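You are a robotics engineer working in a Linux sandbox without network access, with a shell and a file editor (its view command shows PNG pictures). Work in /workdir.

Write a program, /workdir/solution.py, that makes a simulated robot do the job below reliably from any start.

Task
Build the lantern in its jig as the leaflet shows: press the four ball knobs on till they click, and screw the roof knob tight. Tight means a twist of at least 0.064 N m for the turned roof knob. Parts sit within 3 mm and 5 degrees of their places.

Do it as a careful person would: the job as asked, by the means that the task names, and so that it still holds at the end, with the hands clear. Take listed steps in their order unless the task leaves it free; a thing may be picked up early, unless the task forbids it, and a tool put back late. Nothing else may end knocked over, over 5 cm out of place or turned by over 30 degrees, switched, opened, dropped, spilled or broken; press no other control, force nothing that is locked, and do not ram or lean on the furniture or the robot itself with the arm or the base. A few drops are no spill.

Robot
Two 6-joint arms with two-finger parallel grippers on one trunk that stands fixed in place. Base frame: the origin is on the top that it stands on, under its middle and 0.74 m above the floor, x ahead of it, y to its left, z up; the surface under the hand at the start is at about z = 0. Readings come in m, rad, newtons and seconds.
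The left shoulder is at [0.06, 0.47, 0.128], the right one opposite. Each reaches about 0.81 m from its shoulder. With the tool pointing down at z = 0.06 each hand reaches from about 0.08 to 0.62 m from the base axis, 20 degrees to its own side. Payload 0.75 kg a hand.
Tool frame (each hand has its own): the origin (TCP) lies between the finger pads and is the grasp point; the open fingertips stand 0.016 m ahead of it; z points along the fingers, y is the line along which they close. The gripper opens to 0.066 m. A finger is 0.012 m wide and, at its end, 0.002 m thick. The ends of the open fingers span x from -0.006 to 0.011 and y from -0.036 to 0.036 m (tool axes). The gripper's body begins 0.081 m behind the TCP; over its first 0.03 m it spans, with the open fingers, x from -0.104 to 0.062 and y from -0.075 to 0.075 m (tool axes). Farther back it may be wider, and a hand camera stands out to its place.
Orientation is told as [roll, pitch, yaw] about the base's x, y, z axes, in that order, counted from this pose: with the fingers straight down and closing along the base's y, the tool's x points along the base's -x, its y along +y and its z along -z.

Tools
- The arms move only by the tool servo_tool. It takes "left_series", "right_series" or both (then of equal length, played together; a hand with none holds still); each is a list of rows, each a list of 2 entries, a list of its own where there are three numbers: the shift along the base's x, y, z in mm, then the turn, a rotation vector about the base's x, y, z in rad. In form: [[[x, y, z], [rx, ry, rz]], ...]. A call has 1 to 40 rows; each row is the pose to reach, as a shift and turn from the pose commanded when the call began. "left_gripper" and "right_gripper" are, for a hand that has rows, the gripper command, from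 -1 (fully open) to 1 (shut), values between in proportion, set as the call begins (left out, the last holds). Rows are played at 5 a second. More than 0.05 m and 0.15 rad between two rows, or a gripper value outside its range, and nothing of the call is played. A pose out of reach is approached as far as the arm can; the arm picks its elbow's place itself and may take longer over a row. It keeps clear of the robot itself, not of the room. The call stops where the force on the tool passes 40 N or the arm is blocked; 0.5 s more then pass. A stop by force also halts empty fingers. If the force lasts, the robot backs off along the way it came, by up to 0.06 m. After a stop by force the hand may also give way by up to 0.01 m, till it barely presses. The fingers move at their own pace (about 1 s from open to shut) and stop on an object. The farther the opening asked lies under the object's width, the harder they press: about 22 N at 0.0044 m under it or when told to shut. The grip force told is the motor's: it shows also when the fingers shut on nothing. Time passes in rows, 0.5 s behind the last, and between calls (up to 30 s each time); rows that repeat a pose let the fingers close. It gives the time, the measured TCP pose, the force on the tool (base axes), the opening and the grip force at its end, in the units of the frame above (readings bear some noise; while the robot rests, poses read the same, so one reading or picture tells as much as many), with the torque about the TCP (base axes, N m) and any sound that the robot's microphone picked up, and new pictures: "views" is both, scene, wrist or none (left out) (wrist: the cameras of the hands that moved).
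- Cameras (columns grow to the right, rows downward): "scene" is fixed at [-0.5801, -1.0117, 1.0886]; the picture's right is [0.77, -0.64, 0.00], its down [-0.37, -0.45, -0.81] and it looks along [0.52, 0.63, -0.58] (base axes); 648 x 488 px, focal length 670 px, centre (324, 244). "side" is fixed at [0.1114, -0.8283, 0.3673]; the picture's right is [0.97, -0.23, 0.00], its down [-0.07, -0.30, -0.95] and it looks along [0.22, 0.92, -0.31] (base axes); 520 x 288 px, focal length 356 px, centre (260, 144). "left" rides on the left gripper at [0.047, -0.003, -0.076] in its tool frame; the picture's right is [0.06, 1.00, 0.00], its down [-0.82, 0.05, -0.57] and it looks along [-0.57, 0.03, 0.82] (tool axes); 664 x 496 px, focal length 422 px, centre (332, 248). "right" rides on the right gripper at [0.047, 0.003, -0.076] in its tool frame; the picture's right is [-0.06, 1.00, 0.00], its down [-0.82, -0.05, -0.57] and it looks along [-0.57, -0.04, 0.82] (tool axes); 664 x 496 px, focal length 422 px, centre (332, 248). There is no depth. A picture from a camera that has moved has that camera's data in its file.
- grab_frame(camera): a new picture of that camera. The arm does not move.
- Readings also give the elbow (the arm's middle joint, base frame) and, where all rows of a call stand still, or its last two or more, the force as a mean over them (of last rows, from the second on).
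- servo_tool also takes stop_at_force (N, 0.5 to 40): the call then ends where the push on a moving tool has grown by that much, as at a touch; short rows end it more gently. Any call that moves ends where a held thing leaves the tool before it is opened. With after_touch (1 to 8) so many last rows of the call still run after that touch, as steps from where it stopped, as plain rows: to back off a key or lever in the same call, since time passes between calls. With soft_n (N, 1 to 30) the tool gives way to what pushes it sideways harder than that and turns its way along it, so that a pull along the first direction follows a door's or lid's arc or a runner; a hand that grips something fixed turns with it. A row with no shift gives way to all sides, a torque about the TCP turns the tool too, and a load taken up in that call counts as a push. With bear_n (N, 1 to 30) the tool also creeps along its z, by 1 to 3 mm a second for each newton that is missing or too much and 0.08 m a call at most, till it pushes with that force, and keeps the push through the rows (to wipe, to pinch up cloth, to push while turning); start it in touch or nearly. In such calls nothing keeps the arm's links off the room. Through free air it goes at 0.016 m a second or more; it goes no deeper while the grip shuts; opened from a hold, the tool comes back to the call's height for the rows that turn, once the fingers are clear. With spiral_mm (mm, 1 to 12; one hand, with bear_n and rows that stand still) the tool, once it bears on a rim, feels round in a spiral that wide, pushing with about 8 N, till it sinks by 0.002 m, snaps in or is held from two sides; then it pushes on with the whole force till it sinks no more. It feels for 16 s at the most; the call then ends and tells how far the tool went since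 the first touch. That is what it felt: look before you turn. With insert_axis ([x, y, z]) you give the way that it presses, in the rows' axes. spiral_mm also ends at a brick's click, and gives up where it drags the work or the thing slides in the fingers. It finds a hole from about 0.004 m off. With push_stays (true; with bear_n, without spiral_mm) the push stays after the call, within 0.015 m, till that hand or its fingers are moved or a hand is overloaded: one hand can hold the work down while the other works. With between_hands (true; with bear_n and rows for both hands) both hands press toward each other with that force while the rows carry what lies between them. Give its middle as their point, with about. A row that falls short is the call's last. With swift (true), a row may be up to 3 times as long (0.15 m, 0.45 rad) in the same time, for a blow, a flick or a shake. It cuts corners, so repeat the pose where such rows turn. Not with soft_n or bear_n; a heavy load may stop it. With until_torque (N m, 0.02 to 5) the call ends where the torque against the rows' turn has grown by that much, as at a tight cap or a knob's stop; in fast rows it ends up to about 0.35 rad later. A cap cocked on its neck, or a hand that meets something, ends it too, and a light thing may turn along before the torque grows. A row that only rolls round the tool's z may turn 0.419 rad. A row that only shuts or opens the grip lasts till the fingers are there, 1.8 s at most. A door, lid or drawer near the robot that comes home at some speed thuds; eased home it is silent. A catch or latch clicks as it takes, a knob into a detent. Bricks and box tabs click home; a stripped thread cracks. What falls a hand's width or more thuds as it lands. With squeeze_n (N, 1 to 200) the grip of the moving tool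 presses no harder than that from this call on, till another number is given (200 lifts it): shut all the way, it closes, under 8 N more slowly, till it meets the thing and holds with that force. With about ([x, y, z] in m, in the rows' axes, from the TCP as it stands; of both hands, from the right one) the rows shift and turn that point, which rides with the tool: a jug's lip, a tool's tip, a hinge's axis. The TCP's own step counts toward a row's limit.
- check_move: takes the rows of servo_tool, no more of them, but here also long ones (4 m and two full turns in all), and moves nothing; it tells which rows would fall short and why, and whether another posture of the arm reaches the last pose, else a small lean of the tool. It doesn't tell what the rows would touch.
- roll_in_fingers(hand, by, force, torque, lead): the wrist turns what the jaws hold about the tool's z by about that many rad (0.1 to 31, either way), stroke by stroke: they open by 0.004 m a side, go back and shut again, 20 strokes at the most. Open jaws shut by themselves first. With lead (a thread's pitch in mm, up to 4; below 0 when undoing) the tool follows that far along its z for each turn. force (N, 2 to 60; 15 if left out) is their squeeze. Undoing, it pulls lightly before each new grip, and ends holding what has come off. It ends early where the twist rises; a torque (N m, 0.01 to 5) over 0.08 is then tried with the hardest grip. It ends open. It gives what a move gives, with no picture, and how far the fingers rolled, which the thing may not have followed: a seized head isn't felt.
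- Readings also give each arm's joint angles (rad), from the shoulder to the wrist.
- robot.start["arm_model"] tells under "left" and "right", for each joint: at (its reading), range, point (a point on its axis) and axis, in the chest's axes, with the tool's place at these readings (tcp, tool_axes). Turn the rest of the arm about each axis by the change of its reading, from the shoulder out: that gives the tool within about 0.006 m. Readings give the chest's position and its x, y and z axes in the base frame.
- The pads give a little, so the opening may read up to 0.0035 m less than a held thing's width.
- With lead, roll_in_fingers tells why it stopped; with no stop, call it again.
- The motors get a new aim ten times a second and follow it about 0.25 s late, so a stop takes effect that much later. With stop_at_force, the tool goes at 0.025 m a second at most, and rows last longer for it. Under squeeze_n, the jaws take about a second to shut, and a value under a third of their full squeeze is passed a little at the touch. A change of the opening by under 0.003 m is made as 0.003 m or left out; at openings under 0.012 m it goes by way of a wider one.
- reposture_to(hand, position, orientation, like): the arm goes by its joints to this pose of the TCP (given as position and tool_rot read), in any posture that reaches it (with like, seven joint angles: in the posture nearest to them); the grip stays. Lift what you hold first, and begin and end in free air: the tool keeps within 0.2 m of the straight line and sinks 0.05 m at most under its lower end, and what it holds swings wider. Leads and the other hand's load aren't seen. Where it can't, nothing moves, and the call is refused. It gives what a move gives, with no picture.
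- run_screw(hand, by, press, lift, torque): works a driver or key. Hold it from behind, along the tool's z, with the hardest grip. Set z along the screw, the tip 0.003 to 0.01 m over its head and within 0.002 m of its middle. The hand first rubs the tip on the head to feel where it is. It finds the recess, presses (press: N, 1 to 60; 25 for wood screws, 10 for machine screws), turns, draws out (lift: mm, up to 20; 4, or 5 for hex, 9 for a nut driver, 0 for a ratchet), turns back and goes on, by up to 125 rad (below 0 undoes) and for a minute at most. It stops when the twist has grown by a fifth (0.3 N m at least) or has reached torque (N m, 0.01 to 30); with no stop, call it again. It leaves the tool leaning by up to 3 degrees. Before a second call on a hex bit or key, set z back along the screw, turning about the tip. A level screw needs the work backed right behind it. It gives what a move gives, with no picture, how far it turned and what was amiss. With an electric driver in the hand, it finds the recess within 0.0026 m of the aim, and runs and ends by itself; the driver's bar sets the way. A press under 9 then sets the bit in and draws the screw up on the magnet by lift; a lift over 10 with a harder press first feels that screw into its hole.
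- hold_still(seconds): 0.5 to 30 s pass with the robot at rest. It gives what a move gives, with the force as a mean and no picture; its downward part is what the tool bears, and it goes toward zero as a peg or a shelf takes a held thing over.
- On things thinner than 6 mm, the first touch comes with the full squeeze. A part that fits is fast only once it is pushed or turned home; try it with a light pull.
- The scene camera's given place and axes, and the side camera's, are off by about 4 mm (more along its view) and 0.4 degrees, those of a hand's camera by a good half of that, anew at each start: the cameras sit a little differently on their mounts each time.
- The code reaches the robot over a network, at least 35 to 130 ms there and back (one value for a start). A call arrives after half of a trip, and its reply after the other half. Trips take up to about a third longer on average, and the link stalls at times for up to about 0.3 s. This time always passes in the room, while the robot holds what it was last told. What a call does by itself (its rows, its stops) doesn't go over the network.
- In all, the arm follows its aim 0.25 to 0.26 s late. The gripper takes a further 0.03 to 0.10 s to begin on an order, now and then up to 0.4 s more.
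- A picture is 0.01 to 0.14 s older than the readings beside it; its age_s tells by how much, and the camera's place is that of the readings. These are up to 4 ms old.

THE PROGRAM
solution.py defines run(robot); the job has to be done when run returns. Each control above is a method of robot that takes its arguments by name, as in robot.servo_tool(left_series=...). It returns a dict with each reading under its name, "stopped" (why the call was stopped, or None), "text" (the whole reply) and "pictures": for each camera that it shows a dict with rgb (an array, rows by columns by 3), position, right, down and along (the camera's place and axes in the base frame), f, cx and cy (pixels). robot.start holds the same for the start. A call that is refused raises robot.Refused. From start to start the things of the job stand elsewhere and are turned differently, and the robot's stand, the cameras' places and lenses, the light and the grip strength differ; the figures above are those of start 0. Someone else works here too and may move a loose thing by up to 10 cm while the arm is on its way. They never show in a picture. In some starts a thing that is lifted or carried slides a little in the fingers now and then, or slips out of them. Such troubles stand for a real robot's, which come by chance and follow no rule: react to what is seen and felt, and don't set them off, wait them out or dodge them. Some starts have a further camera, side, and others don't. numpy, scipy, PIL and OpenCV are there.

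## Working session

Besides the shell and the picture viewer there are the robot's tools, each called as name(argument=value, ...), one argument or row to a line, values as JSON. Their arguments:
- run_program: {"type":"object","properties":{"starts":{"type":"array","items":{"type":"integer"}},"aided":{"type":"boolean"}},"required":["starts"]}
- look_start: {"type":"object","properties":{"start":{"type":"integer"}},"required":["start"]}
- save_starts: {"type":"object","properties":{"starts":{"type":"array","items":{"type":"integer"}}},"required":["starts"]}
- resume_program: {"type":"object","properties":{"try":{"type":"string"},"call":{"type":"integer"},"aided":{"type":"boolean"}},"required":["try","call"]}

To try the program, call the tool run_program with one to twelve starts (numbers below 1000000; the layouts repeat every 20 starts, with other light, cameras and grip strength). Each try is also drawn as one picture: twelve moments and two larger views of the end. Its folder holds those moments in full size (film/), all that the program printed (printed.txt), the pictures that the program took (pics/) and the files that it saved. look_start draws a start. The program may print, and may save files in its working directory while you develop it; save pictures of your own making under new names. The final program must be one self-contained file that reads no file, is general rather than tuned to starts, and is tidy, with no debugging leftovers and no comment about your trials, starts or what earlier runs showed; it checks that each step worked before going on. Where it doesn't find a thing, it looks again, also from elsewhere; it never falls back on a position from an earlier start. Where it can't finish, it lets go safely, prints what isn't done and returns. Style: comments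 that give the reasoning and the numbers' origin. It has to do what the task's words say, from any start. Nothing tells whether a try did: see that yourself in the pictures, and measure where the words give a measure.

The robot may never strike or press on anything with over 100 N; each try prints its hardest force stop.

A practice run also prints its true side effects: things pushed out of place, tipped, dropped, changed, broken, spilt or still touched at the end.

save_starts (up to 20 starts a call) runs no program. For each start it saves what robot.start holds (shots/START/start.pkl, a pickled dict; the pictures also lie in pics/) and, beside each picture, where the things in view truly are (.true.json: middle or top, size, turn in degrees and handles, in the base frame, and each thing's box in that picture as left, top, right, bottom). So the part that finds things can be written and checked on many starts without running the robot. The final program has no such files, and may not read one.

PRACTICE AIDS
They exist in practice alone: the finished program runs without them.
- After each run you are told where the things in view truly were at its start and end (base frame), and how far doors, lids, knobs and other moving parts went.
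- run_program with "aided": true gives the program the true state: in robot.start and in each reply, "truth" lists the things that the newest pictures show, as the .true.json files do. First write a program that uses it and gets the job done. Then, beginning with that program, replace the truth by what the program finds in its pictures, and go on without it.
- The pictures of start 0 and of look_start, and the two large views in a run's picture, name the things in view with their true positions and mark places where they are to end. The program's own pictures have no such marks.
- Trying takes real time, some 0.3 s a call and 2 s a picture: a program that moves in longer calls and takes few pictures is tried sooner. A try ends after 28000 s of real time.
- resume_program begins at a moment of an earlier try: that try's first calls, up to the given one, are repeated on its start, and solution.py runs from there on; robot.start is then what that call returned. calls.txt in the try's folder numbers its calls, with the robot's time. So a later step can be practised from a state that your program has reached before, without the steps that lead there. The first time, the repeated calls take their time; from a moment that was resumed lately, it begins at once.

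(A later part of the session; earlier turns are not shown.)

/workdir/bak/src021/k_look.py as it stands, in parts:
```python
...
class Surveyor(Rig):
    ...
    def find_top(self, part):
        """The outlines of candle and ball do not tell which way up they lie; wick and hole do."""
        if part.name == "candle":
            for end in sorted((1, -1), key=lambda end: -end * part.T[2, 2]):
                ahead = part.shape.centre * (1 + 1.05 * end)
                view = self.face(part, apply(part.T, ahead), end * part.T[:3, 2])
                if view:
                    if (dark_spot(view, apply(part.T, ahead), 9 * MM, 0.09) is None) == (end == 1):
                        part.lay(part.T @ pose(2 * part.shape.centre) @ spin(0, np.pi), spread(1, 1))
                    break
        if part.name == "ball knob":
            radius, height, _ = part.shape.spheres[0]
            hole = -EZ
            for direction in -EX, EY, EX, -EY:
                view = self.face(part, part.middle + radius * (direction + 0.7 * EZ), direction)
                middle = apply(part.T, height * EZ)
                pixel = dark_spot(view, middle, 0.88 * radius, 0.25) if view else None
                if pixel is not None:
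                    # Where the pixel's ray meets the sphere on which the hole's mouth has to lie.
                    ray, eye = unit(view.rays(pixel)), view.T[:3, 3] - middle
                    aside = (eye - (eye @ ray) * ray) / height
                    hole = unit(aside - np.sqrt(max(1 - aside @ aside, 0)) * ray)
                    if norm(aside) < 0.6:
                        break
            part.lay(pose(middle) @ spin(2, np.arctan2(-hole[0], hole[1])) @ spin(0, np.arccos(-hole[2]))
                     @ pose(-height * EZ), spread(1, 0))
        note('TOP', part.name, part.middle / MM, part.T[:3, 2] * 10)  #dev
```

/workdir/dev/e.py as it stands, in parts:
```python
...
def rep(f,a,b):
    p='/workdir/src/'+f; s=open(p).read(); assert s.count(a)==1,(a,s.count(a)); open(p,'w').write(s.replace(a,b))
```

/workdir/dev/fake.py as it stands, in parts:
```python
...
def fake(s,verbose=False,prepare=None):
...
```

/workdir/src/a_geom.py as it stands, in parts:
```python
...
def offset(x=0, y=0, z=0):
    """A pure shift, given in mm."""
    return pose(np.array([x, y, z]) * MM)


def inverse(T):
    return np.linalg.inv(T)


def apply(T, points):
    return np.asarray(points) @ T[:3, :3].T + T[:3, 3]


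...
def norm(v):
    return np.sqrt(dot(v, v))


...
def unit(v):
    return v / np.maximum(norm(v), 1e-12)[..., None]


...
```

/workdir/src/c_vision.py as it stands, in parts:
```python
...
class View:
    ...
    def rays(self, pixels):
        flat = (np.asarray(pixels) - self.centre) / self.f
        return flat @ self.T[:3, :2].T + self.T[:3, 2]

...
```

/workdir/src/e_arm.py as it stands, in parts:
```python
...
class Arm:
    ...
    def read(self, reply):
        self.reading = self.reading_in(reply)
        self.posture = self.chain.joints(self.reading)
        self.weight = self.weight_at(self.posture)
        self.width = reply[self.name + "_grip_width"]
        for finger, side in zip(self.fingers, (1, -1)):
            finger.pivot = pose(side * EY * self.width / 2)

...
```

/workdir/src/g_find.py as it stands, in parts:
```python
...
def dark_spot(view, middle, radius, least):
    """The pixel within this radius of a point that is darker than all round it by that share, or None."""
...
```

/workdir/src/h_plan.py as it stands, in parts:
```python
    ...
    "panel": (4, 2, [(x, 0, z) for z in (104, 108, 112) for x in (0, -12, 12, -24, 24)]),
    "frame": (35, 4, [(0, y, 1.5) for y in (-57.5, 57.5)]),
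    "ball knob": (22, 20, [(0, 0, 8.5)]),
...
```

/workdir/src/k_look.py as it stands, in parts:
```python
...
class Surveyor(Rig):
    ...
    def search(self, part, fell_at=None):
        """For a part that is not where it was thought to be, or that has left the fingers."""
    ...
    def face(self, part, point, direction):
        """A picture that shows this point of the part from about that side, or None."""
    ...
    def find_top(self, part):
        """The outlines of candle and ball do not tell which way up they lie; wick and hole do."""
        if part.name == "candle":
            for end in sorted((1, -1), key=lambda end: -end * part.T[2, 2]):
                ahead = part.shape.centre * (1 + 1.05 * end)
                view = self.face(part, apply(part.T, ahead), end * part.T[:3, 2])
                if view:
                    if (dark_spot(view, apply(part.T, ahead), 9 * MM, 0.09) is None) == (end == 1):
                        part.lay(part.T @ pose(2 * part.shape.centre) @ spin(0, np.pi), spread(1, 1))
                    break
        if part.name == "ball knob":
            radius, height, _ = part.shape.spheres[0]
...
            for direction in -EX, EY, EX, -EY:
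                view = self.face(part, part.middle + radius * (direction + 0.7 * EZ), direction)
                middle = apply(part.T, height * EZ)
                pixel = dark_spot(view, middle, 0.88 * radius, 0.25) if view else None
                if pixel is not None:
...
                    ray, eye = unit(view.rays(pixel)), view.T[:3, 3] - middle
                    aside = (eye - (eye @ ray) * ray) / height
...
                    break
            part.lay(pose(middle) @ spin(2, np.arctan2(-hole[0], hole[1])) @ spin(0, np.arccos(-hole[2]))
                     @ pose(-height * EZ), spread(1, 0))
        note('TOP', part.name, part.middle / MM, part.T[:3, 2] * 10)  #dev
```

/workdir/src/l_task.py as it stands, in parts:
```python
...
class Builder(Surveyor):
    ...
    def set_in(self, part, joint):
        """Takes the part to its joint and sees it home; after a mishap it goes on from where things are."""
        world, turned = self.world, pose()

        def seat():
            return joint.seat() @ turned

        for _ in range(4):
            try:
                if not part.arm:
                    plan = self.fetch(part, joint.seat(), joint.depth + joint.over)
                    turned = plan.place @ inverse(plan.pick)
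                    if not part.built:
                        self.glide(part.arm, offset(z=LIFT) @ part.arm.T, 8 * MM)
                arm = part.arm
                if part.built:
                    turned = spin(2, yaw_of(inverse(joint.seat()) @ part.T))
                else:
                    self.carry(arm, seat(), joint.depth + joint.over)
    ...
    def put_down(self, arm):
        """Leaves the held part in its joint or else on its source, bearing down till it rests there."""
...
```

View /workdir/v/a.jpg

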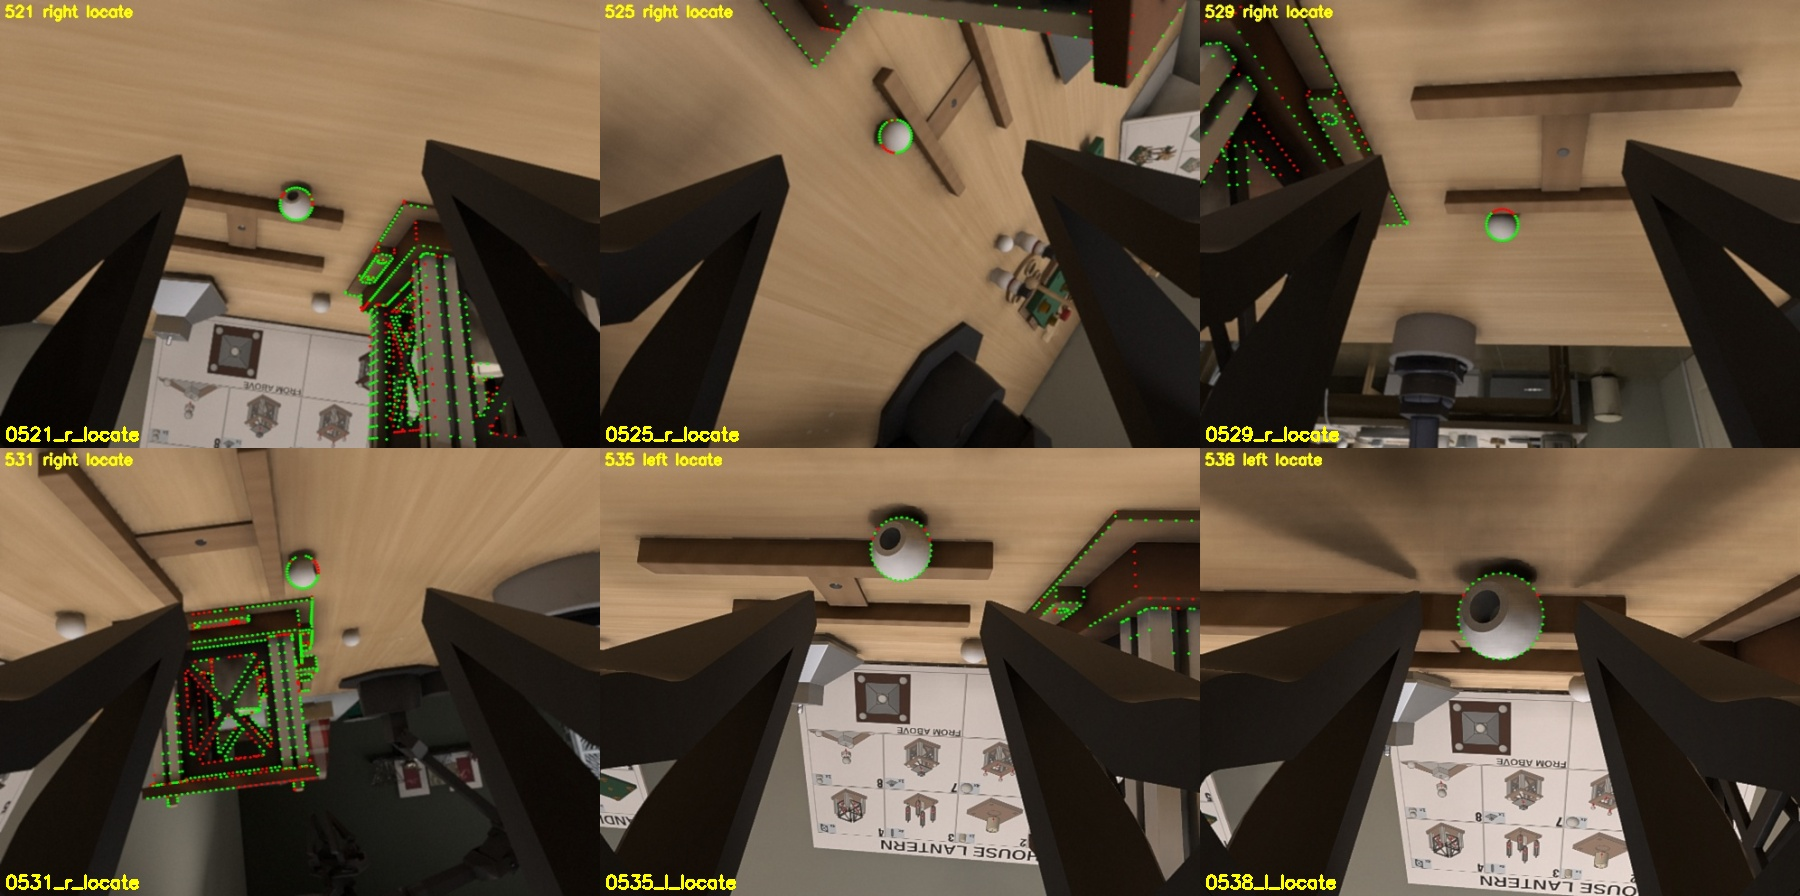

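```bash
cd /workdir; export OMP_NUM_THREADS=1 OPENBLAS_NUM_THREADS=1; cat dev/e.py; cp -r src bak/src021; python3 - <<'E'
import sys; sys.path.insert(0,'dev')
from e import *
rep('k_look.py','''            hole = -EZ
            for direction in -EX, EY, EX, -EY:
                view = self.face(part, part.middle + radius * (direction + 0.7 * EZ), direction)
                middle = apply(part.T, height * EZ)
                pixel = dark_spot(view, middle, 0.88 * radius, 0.25) if view else None
                if pixel is not None:
                    # Where the pixel's ray meets the sphere on which the hole's mouth has to lie.
                    ray, eye = unit(view.rays(pixel)), view.T[:3, 3] - middle
                    aside = (eye - (eye @ ray) * ray) / height
                    hole = unit(aside - np.sqrt(max(1 - aside @ aside, 0)) * ray)
                    if norm(aside) < 0.6:
                        break
''','''            hole, offside = -EZ, np.inf
            for direction in -EX, EY, EX, -EY:
                view = self.face(part, part.middle + radius * (direction + 0.7 * EZ), direction)
                middle = apply(part.T, height * EZ)
                pixel = dark_spot(view, middle, 0.88 * radius, 0.25) if view else None
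                if pixel is not None:
                    # Where the pixel's ray meets the sphere on which the hole's mouth has to lie. A spot
                    # near the rim may be something in front of the ball, so the most central one counts.
                    ray, eye = unit(view.rays(pixel)), view.T[:3, 3] - middle
                    aside = (eye - (eye @ ray) * ray) / height
                    if norm(aside) < offside:
                        hole, offside = unit(aside - np.sqrt(max(1 - aside @ aside, 0)) * ray), norm(aside)
                if offside < 0.6:
                    break
''')
E
cat dev/fake.py; cat dev/stub.py; grep -n "frame" src/g_find.py src/f_world.py src/b_shapes.py
```

```text
import sys; sys.path.insert(0,'/workdir/dev')
import re
def sub(f,a,b,new):
    p='/workdir/src/'+f; s=open(p).read(); i=s.index(a); j=s.index(b,i) if b else len(s); open(p,'w').write(s[:i]+new+s[j:])
def rep(f,a,b):
    p='/workdir/src/'+f; s=open(p).read(); assert s.count(a)==1,(a,s.count(a)); open(p,'w').write(s.replace(a,b))
"""Runs the program's planning on a perfect, blind robot."""
import sys; sys.path[:0]=['/workdir/dev']
import harness,pickle,numpy as np,time,traceback,types
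from lib import BB,truth_of
def fake(s,verbose=False,prepare=None):
    S=harness.load(); st=pickle.load(open(f'/workdir/shots/{s}/start.pkl','rb'))
    class Robot:
        start=st; clock=0; n=0; pics=0
        class Refused(Exception): pass
        def grab_frame(s,**k): return {}
        def servo_tool(s,**k):
            r=dict(st,stopped=None,heard='snap',left_moment=[0,0,.1],right_moment=[0,0,.1]); s.n+=1
            for a in W.arms:
                rows=k.get(a.name+'_series'); T=a.reading; w=a.width
                if rows:
                    X=np.array([[0]*6]+[x+y for x,y in rows]); assert len(rows)<=40
                    assert S.norm(np.diff(X[:,:3],axis=0)).max()<50
                    T=S.nudged(a.command,np.r_[X[-1,:3]*1e-3,X[-1,3:]]); n=len(rows)
                    if a.name+'_gripper' in k:
                        w=.033*(1-k[a.name+'_gripper'])
                        if w<1e-3: w=S.GRIPS[min((p for p in W.parts if p.found and p.name in S.GRIPS),key=lambda p:(S.norm(S.moved(p.T,p.shape.filling)[:,:3]-S.apply(a.T,S.PAD))).min()).name][0]*1e-3-5e-4
                r[a.name+'_position']=T[:3,3]; r[a.name+'_tool_rot']=S.Rotation.from_matrix(T[:3,:3]@S.DOWN.T).as_euler('xyz'); r[a.name+'_grip_width']=w
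            s.clock+=.2*n+.6; return r
    R=Robot(); rig=S.Builder(R); W=rig.world; S.STIFFNESS=S.STIFFNESS*1e3
    for a in W.arms: a.sag*=0; a.command=a.reading; a.learn_lag=lambda s:None
    log=[]; S.note=lambda *a:(log.append(a),verbose and print('%d/%.0f'%(R.n,R.clock),*a)); S.told=lambda *a:None
    for b in W.landmarks+[W.leaflet]: b.pivot=S.offset(*BB[s])@b.pivot
    try: W.leaflet.pivot=pickle.load(open('/workdir/dev/leaflets.pkl','rb'))[s]
    except Exception: W.leaflet.pivot=S.offset(50)@W.leaflet.pivot
    for n,xy in truth_of(s):
        p=next((p for p in W.parts if p.name==n and not p.found),None)
        if p: p.put(S.pose(np.r_[xy,0]),S.STANDING); p.found=True
    for i,p in enumerate(p for p in W.parts if not p.found): p.put(S.offset(BB[s][0]-150,BB[s][1]+60+45*i),S.STANDING); p.found=True
    def look(*arms): R.clock+=.8; R.n+=1; R.pics+=len(arms); return types.SimpleNamespace(seek=lambda *a,**k:True,views=[],add=lambda *a:[])
    rig.look=look
    C=W.clutter; y=C.cells[...,1]*1e3-BB[s][1]; C.levels[:]=np.where(C.cells[...,0]>.19,np.where(y<-530,9,np.where(y<-480,3,0)),0)
    if prepare: prepare(S,rig)
    t=time.time()
    try:
        S.Builder=lambda r:rig; S.run(R)
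        out='ok'
    except Exception as e: out='FAIL %r %s'%(e,[f.name+':%d'%f.lineno for f in traceback.extract_tb(e.__traceback__)][1:])
    print(s,BB[s],'sim %.0f calls %d pics %d cpu %.0f'%(R.clock,R.n,R.pics,time.time()-t),' '.join(a[1][:3]+':'+a[2][0]+a[3].replace('lean ','').replace(' cost ','/') for a in log if a[0]=='FETCH'),[a[1:] for a in log if a[0] in('STROKES','MISHAP','FAIL')][:3],out)
    return S,rig
if __name__=='__main__':
    for s in sys.argv[1:]: fake(int(s.strip('v')),s.endswith('v'))
import sys,traceback
sys.path[:0]=['/workdir/dev']
import harness
def run(robot):
    S,R=harness.setup(robot); cfg=open('/workdir/dev/cfg').read().split()
    rig=harness.restore(R,cfg[1],int(cfg[0])) if int(cfg[0]) else S.Builder(R)
    if 'drops' in cfg:
        import drops; drops.install(S,rig,cfg)
    real=S.Builder
    def once(robot):
        S.Builder=real; return rig
    S.Builder=once
    try: S.run(R)
    except harness.Done: pass
    except Exception as e:
        R.say('FAIL CRASH',repr(e),[f.name+':%d'%f.lineno for f in traceback.extract_tb(e.__traceback__)][1:])
src/g_find.py:6:    """Where the dark brown tops of jig, racks and frame best match the picture, seen from above."""
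src/g_find.py:17:        for body in world.jig, world.frame, *world.racks:
src/g_find.py:59:    if outline.body.name in ("frame", "panel", "post"):
src/g_find.py:152:RESTING = {"candle": [(0, 1), (90, 180)], "post": [(0, 90), (90, 360)], "frame": [(0, 90)],
src/g_find.py:175:    tall = [p for p in world.parts if p.found and p not in (world.base, world.frame)] + [world.leaflet]
src/g_find.py:176:    colour = bright < 0.6 if part.name in ("frame", "panel") else (pale > 0.12) & (bright > 0.25)
src/f_world.py:97:        # The jig, both racks and the frame's rest are screwed to the bench as one station. It is
src/f_world.py:110:        self.frame = Part(belief, "frame", frame_shape(), 0.1, offset(-20, -200, 12), racked)
src/f_world.py:115:        self.parts = [self.base, self.candle, *self.posts, *self.panels, self.frame, *self.balls, self.roof, self.knob]
src/b_shapes.py:202:    """A frame with two crossed braces. Origin in the middle of the lower edge; it lies in its xz plane."""
src/b_shapes.py:227:def frame_shape():
src/b_shapes.py:289:# One finger in the tool frame, with its gripping face at y = 0: sections at the tip, the widest
```

```bash
cd /workdir; sed -n 88,186p src/f_world.py; cat dev/drops.py; cat src/a_geom.py | head -30
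```

```text
    def __init__(self, start):
        self.start = start
        belief = self.belief = Belief()
        self.arms = [Arm(name, start, belief) for name in ("left", "right")]
        self.cameras = {arm.name: arm.camera for arm in self.arms}
        for name, picture in start["pictures"].items():
            if name not in self.cameras:
                self.cameras[name] = Body(belief, name, None, camera_pose(picture), spread((4, 4, 7), 0.4))

        # The jig, both racks and the frame's rest are screwed to the bench as one station. It is
        # first laid out about the origin; find_station() moves it, and pictures refine each piece.
        level, racked = spread((0.7, 0.7, 0.1), (0, 0, 0.2)), spread((0.7, 0.7, 0.2), 0.3)
        self.jig = Body(belief, "jig", jig_shape(), pose(), spread(0, 0))
        self.base = Part(belief, "base", base_shape(), 0.3, pose(), level)
        self.base.joint = "jig"
        self.racks = [Body(belief, "post rack", rack_shape(118, 20, 19.5), offset(20, 155), level),
                      Body(belief, "panel rack", rack_shape(112, 58, 21.5), offset(20, 275), level)]
        post, panel, ball = post_shape(), panel_shape(), ball_shape()
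        # Masses in kg, from the volume and the usual density of wood, wax and tin.
        self.posts = [Part(belief, "post", post, 0.03, offset(20 + x, 155, 20), racked) for x in RACK_PLACES]
        self.panels = [Part(belief, "panel", panel, 0.02, offset(20 + x, 275, 5) @ spin(2, 90 * DEG), racked)
                       for x in RACK_PLACES]
        self.frame = Part(belief, "frame", frame_shape(), 0.1, offset(-20, -200, 12), racked)
        self.candle = Part(belief, "candle", candle_shape(), 0.08)
        self.balls = [Part(belief, "ball knob", ball, 0.004) for _ in range(4)]
        self.roof = Part(belief, "roof", roof_shape(), 0.06)
        self.knob = Part(belief, "roof knob", knob_shape(), 0.012)
        self.parts = [self.base, self.candle, *self.posts, *self.panels, self.frame, *self.balls, self.roof, self.knob]
        self.leaflet = Body(belief, "leaflet", leaflet_shape(), offset(255), spread((6, 8, 0), (0, 0, 1.5)))
        # The trunk is a pole that leans back by 0.3 m for each metre of height.
        self.others = [block_body(belief, "trunk", (0, 0, 0), (46, 32, 0, 35), (32, 46, 0, 35), (30, 30, 35, 100),
                                  *[(30, 22, z, z + 80, (-0.3 * (z - 30), 0)) for z in range(100, 560, 80)])]
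        self.others += [block_body(belief, "arm's foot", arm.chain.shoulder * (1, 1, 0), (102, 50, 0, 20),
                                   (50, 102, 0, 20), (78, 78, 0, 20), (62, 62, 20, 80), (48, 48, 80, 150))
                        for arm in self.arms]
        self.clutter = Clutter()
        for body in self.others:
            self.clutter.clear([body])

    @property
    def bodies(self):
        return [self.jig, *self.racks, self.leaflet, *self.others] + [p for p in self.parts if p.found]

    @property
    def landmarks(self):
        return [self.jig, *self.racks] + [p for p in self.parts if p.firm]

    def loosen_together(self, bodies, shift, angle):
        """They may have slid (mm) and turned (degrees) on the bench as one."""
        common = np.c_[np.eye(6, 2) * shift * MM, np.r_[np.cross(self.jig.T[:3, 3], EZ), EZ] * angle * DEG]
        shares = np.zeros((len(self.belief.x), 3))
        for body in bodies:
            shares[body.slot] = np.linalg.solve(body.motion()[:, body.slot], common)
        self.belief.P += shares @ shares.T

    def shake(self):
        """After a touch, the base may have moved within its play in the jig, and each part in its joint."""
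        built = [part for part in self.parts if part.built and not part.arm]
        self.loosen_together(built, 0.4, 0.3)
        for part in built[1:]:
            part.loosen(spread((0.25, 0.25, 0.1), (0.25, 0.25, 0.5)))

    def other(self, arm):
        return self.arms[arm is self.arms[0]]

    def occluders(self, without=None):
        """A function that tells which points are hidden from an eye, as things stand now."""
        spheres = {arm: arm.spheres(arm.q) for arm in self.arms if arm is not without}
        solids = self.bodies + [finger for arm in spheres for finger in arm.fingers]
        bounds = np.array([np.r_[body.middle, body.shape.radius + 0.02] for body in solids])

        def crossed(eye, points, balls):
            rays, centres = points - eye, balls[:, :3] - eye
            along, length = rays @ centres.T, dot(rays, rays)[:, None]
            reach = np.clip(along / length, 0, 1)
            return dot(centres, centres) - 2 * reach * along + reach**2 * length < balls[:, 3]**2

        def hidden(eye, points, own_arm=None, subject=None, through=()):
            out = np.zeros(len(points), bool)
            for arm, balls in spheres.items():
                out |= crossed(eye, points, balls[len(HAND_SPHERES) * (arm is own_arm):]).any(1)
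            for body, near in zip(solids, crossed(eye, points, bounds).T):
                near = near & ~out
                if near.any() and body not in through and not (body is subject and body.name == "finger"):
                    back = inverse(body.T)
                    out[near] = body.shape.hides(apply(back, eye), apply(back, points[near]))
            return out
        return hidden

    def orient(self, pictures):
        """Starts a fit in which each camera is placed by the landmarks that it sees."""
        for arm in self.arms:
            arm.forget_slack()
        fit = Fit(self.belief, self.occluders())
        fit.views = [View(picture, self.cameras[name]) for name, picture in pictures.items()]
        landmarks = self.landmarks
        for view in fit.views:
            view.marks = fit.add([(view, body) for body in landmarks], 0.5)
        return fit
"""Practice only: lets parts fall on the way, to exercise the recovery."""
import numpy as np,harness
def install(S,rig,cfg):
    seed=int(rig.robot.start['pictures']['scene']['rgb'].sum())%100000; rnd=np.random.default_rng(seed)
    names=[n.replace('_',' ') for n in cfg[cfg.index('drops')+1].split(',')]; todo={n:int(rnd.integers(5,22)) for n in names if n!='ball knob' or seed%2 or len(names)<4}
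    plain=S.Rig.play
    def play(self,paths,**o):
        arm=next(iter(paths)); P=paths[arm]
        if len(paths)==1 and arm.held and arm.held.name in todo and not arm.held.built and 'views' not in o and arm.name+'_gripper' not in o:
            name=arm.held.name
            if todo[name]>=len(P)-1: todo[name]=max(todo[name]-len(P),1)
            else:
                k=todo.pop(name)
                plain(self,{arm:P[:k]},**o); S.note('DROP',name,arm.held.T[:3,3]*1e3)
                plain(self,{arm:P[k:k+3]},**S.opening(arm,min(S.OPEN,arm.width+0.012)))
                r=plain(self,{arm:[arm.command]*5},**S.opening(arm,0)); r['stopped']='the held thing left the tool'; return r
        return plain(self,paths,**o)
    S.Rig.play=play
    if 'until' in cfg:
        n=int(cfg[cfg.index('until')+1]); ck=S.checkpoint
        def checkpoint(rig,k):
            ck(rig,k)
            if k>=n: raise harness.Done
        S.checkpoint=checkpoint
import collections
import contextlib
import copy
import functools
import itertools

import cv2
import numpy as np
from scipy.optimize import linear_sum_assignment
from scipy.spatial import ConvexHull
from scipy.spatial.transform import Rotation

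MM = 1e-3
DEG = np.pi / 180
EX, EY, EZ = np.eye(3)
CORNERS = np.array([(1, 1), (-1, 1), (-1, -1), (1, -1)])


# ---------------------------------------------------------------- poses

def turn(vector):
    return cv2.Rodrigues(np.asarray(vector, float))[0]


def turn_vector(matrix):
    return Rotation.from_matrix(matrix).as_rotvec()


def spin(axis, angles):
    """Turns about the x, y or z axis (0, 1, 2), for one angle or an array of them."""
```

```bash
cd /workdir; export OMP_NUM_THREADS=1 OPENBLAS_NUM_THREADS=1; python3 - <<'E'
import sys; sys.path.insert(0,'dev')
from e import *
rep('h_plan.py','''    "frame": (35, 4, [(0, y, 1.5) for y in (-57.5, 57.5)]),''','''    "frame": (35, 4, [(0, y, z) for z in (1.5, 6) for y in (-57.5, 57.5)]),''')
rep('l_task.py','''        for _ in range(4):
            try:
                if not part.arm:
''','''        for attempt in range(4):
            try:
                if attempt == 2 and part.arm and part.name in PATCHES and not part.built:
                    # It may lie in the fingers otherwise than its outline suggests.
                    self.put_down(part.arm)
                    self.search(part, part.middle)
                if not part.arm:
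''')
s=open('dev/fake.py').read()
s=s.replace("    if prepare: prepare(S,rig)\n","""    plain=rig.sweep
    def sweep(arm,axis,grip,end,force=0.0):
        if force==1.5 and not W.knob.arm:
            h=(S.inverse(W.roof.T)@W.knob.T)[2,3]*1e3-S.KNOB_HOME; W.knob.put(S.offset(z=-min(h,.6))@W.knob.T,S.STANDING)
        return plain(arm,axis,grip,end,force)
    rig.sweep=sweep
    if prepare: prepare(S,rig)
""").replace("a[3].replace('lean ','').replace(' cost ','/') for","a[3].replace('lean ','').replace(' cost ','/')+('z%.0f'%a[4][2] if a[1]=='frame' else '') for")
open('dev/fake.py','w').write(s)
E
(python3 dev/fake.py 0 1 2 3 4 5 6 7 8 9 > /tmp/f1.txt 2>&1 &  python3 dev/fake.py 10 11 12 13 14 15 16 17 18 19 > /tmp/f2.txt 2>&1; wait); cat /tmp/f1.txt /tmp/f2.txt | grep -v "^The lantern" | sed -E 's/ (can|pos|pan|bal|roo):[^ ]*//g'
```

```text
Still running in the background as job /tmp/bash_jobs.1000/89d0da29e364 (pid 8129).
```

```bash
cat /tmp/bash_jobs.1000/89d0da29e364/stdout /tmp/bash_jobs.1000/89d0da29e364/stderr; df -h /workdir | tail -1; du -sh /workdir/runs
```

```text
0 (320, 10) sim 1175 calls 555 pics 208 cpu 79 fra:r-20/0.6z1 [('left', 'lean 35 reach 75')] ok
1 (320, 10) sim 1208 calls 559 pics 208 cpu 77 fra:r-20/0.6z1 [('left', 'lean 35 reach 75')] ok
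2 (320, 10) sim 1190 calls 555 pics 208 cpu 61 fra:r-15/0.7z1 [('left', 'lean 35 reach 75')] ok
3 (320, 60) sim 1242 calls 553 pics 206 cpu 53 fra:l25/0.8z1 [('left', 'lean 0 reach 135')] ok
4 (320, -40) sim 1215 calls 557 pics 208 cpu 50 fra:r-15/0.4z1 [('right', 'lean 25 reach 87')] ok
5 (270, -40) sim 1274 calls 558 pics 206 cpu 60 fra:r10/0.4z1 [('right', 'lean 5 reach 135')] ok
6 (270, 110) sim 1209 calls 547 pics 206 cpu 64 fra:l15/0.3z1 [('left', 'lean 10 reach 135')] ok
7 (320, 10) sim 1191 calls 558 pics 208 cpu 72 fra:r-20/0.6z1 [('left', 'lean 35 reach 75')] ok
8 (320, -40) sim 1242 calls 569 pics 208 cpu 68 fra:r-15/0.4z1 [('right', 'lean 25 reach 87')] ok
9 (320, -40) sim 1220 calls 567 pics 208 cpu 66 fra:r-15/0.4z1 [('right', 'lean 25 reach 87')] ok
10 (320, 10) sim 1166 calls 549 pics 208 cpu 78 fra:r-15/0.7z1 [('left', 'lean 35 reach 75')] ok
11 (320, 10) sim 1168 calls 548 pics 208 cpu 54 fra:r-20/0.6z1 [('left', 'lean 35 reach 75')] ok
12 (270, 110) sim 1247 calls 548 pics 206 cpu 71 fra:l15/0.3z1 [('left', 'lean 10 reach 135')] ok
13 (320, -40) sim 1232 calls 571 pics 208 cpu 71 fra:r-15/0.4z1 [('right', 'lean 25 reach 87')] ok
14 (320, 10) sim 1187 calls 565 pics 208 cpu 60 fra:r-15/0.7z1 [('left', 'lean 35 reach 75')] ok
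15 (320, 60) sim 1253 calls 555 pics 206 cpu 62 fra:l25/0.8z1 [('left', 'lean 0 reach 135')] ok
16 (320, 10) sim 1219 calls 559 pics 208 cpu 69 fra:r-20/0.6z1 [('left', 'lean 35 reach 75')] ok
17 (320, 10) sim 1197 calls 557 pics 208 cpu 74 fra:r-20/0.6z1 [('left', 'lean 35 reach 75')] ok
18 (320, 10) sim 1236 calls 563 pics 208 cpu 65 fra:r-20/0.6z1 [('left', 'lean 35 reach 75')] ok
19 (320, -40) sim 1229 calls 565 pics 208 cpu 63 fra:r-15/0.4z1 [('right', 'lean 25 reach 87')] ok
/dev/vda        252G   11G   72G  13% /
7.7G	/workdir/runs
```

```bash
cd /workdir; echo 0 > dev/cfg; rm -rf runs/018_*; cmp solution.py dev/stub.py && echo stub
```

```text
stub
```

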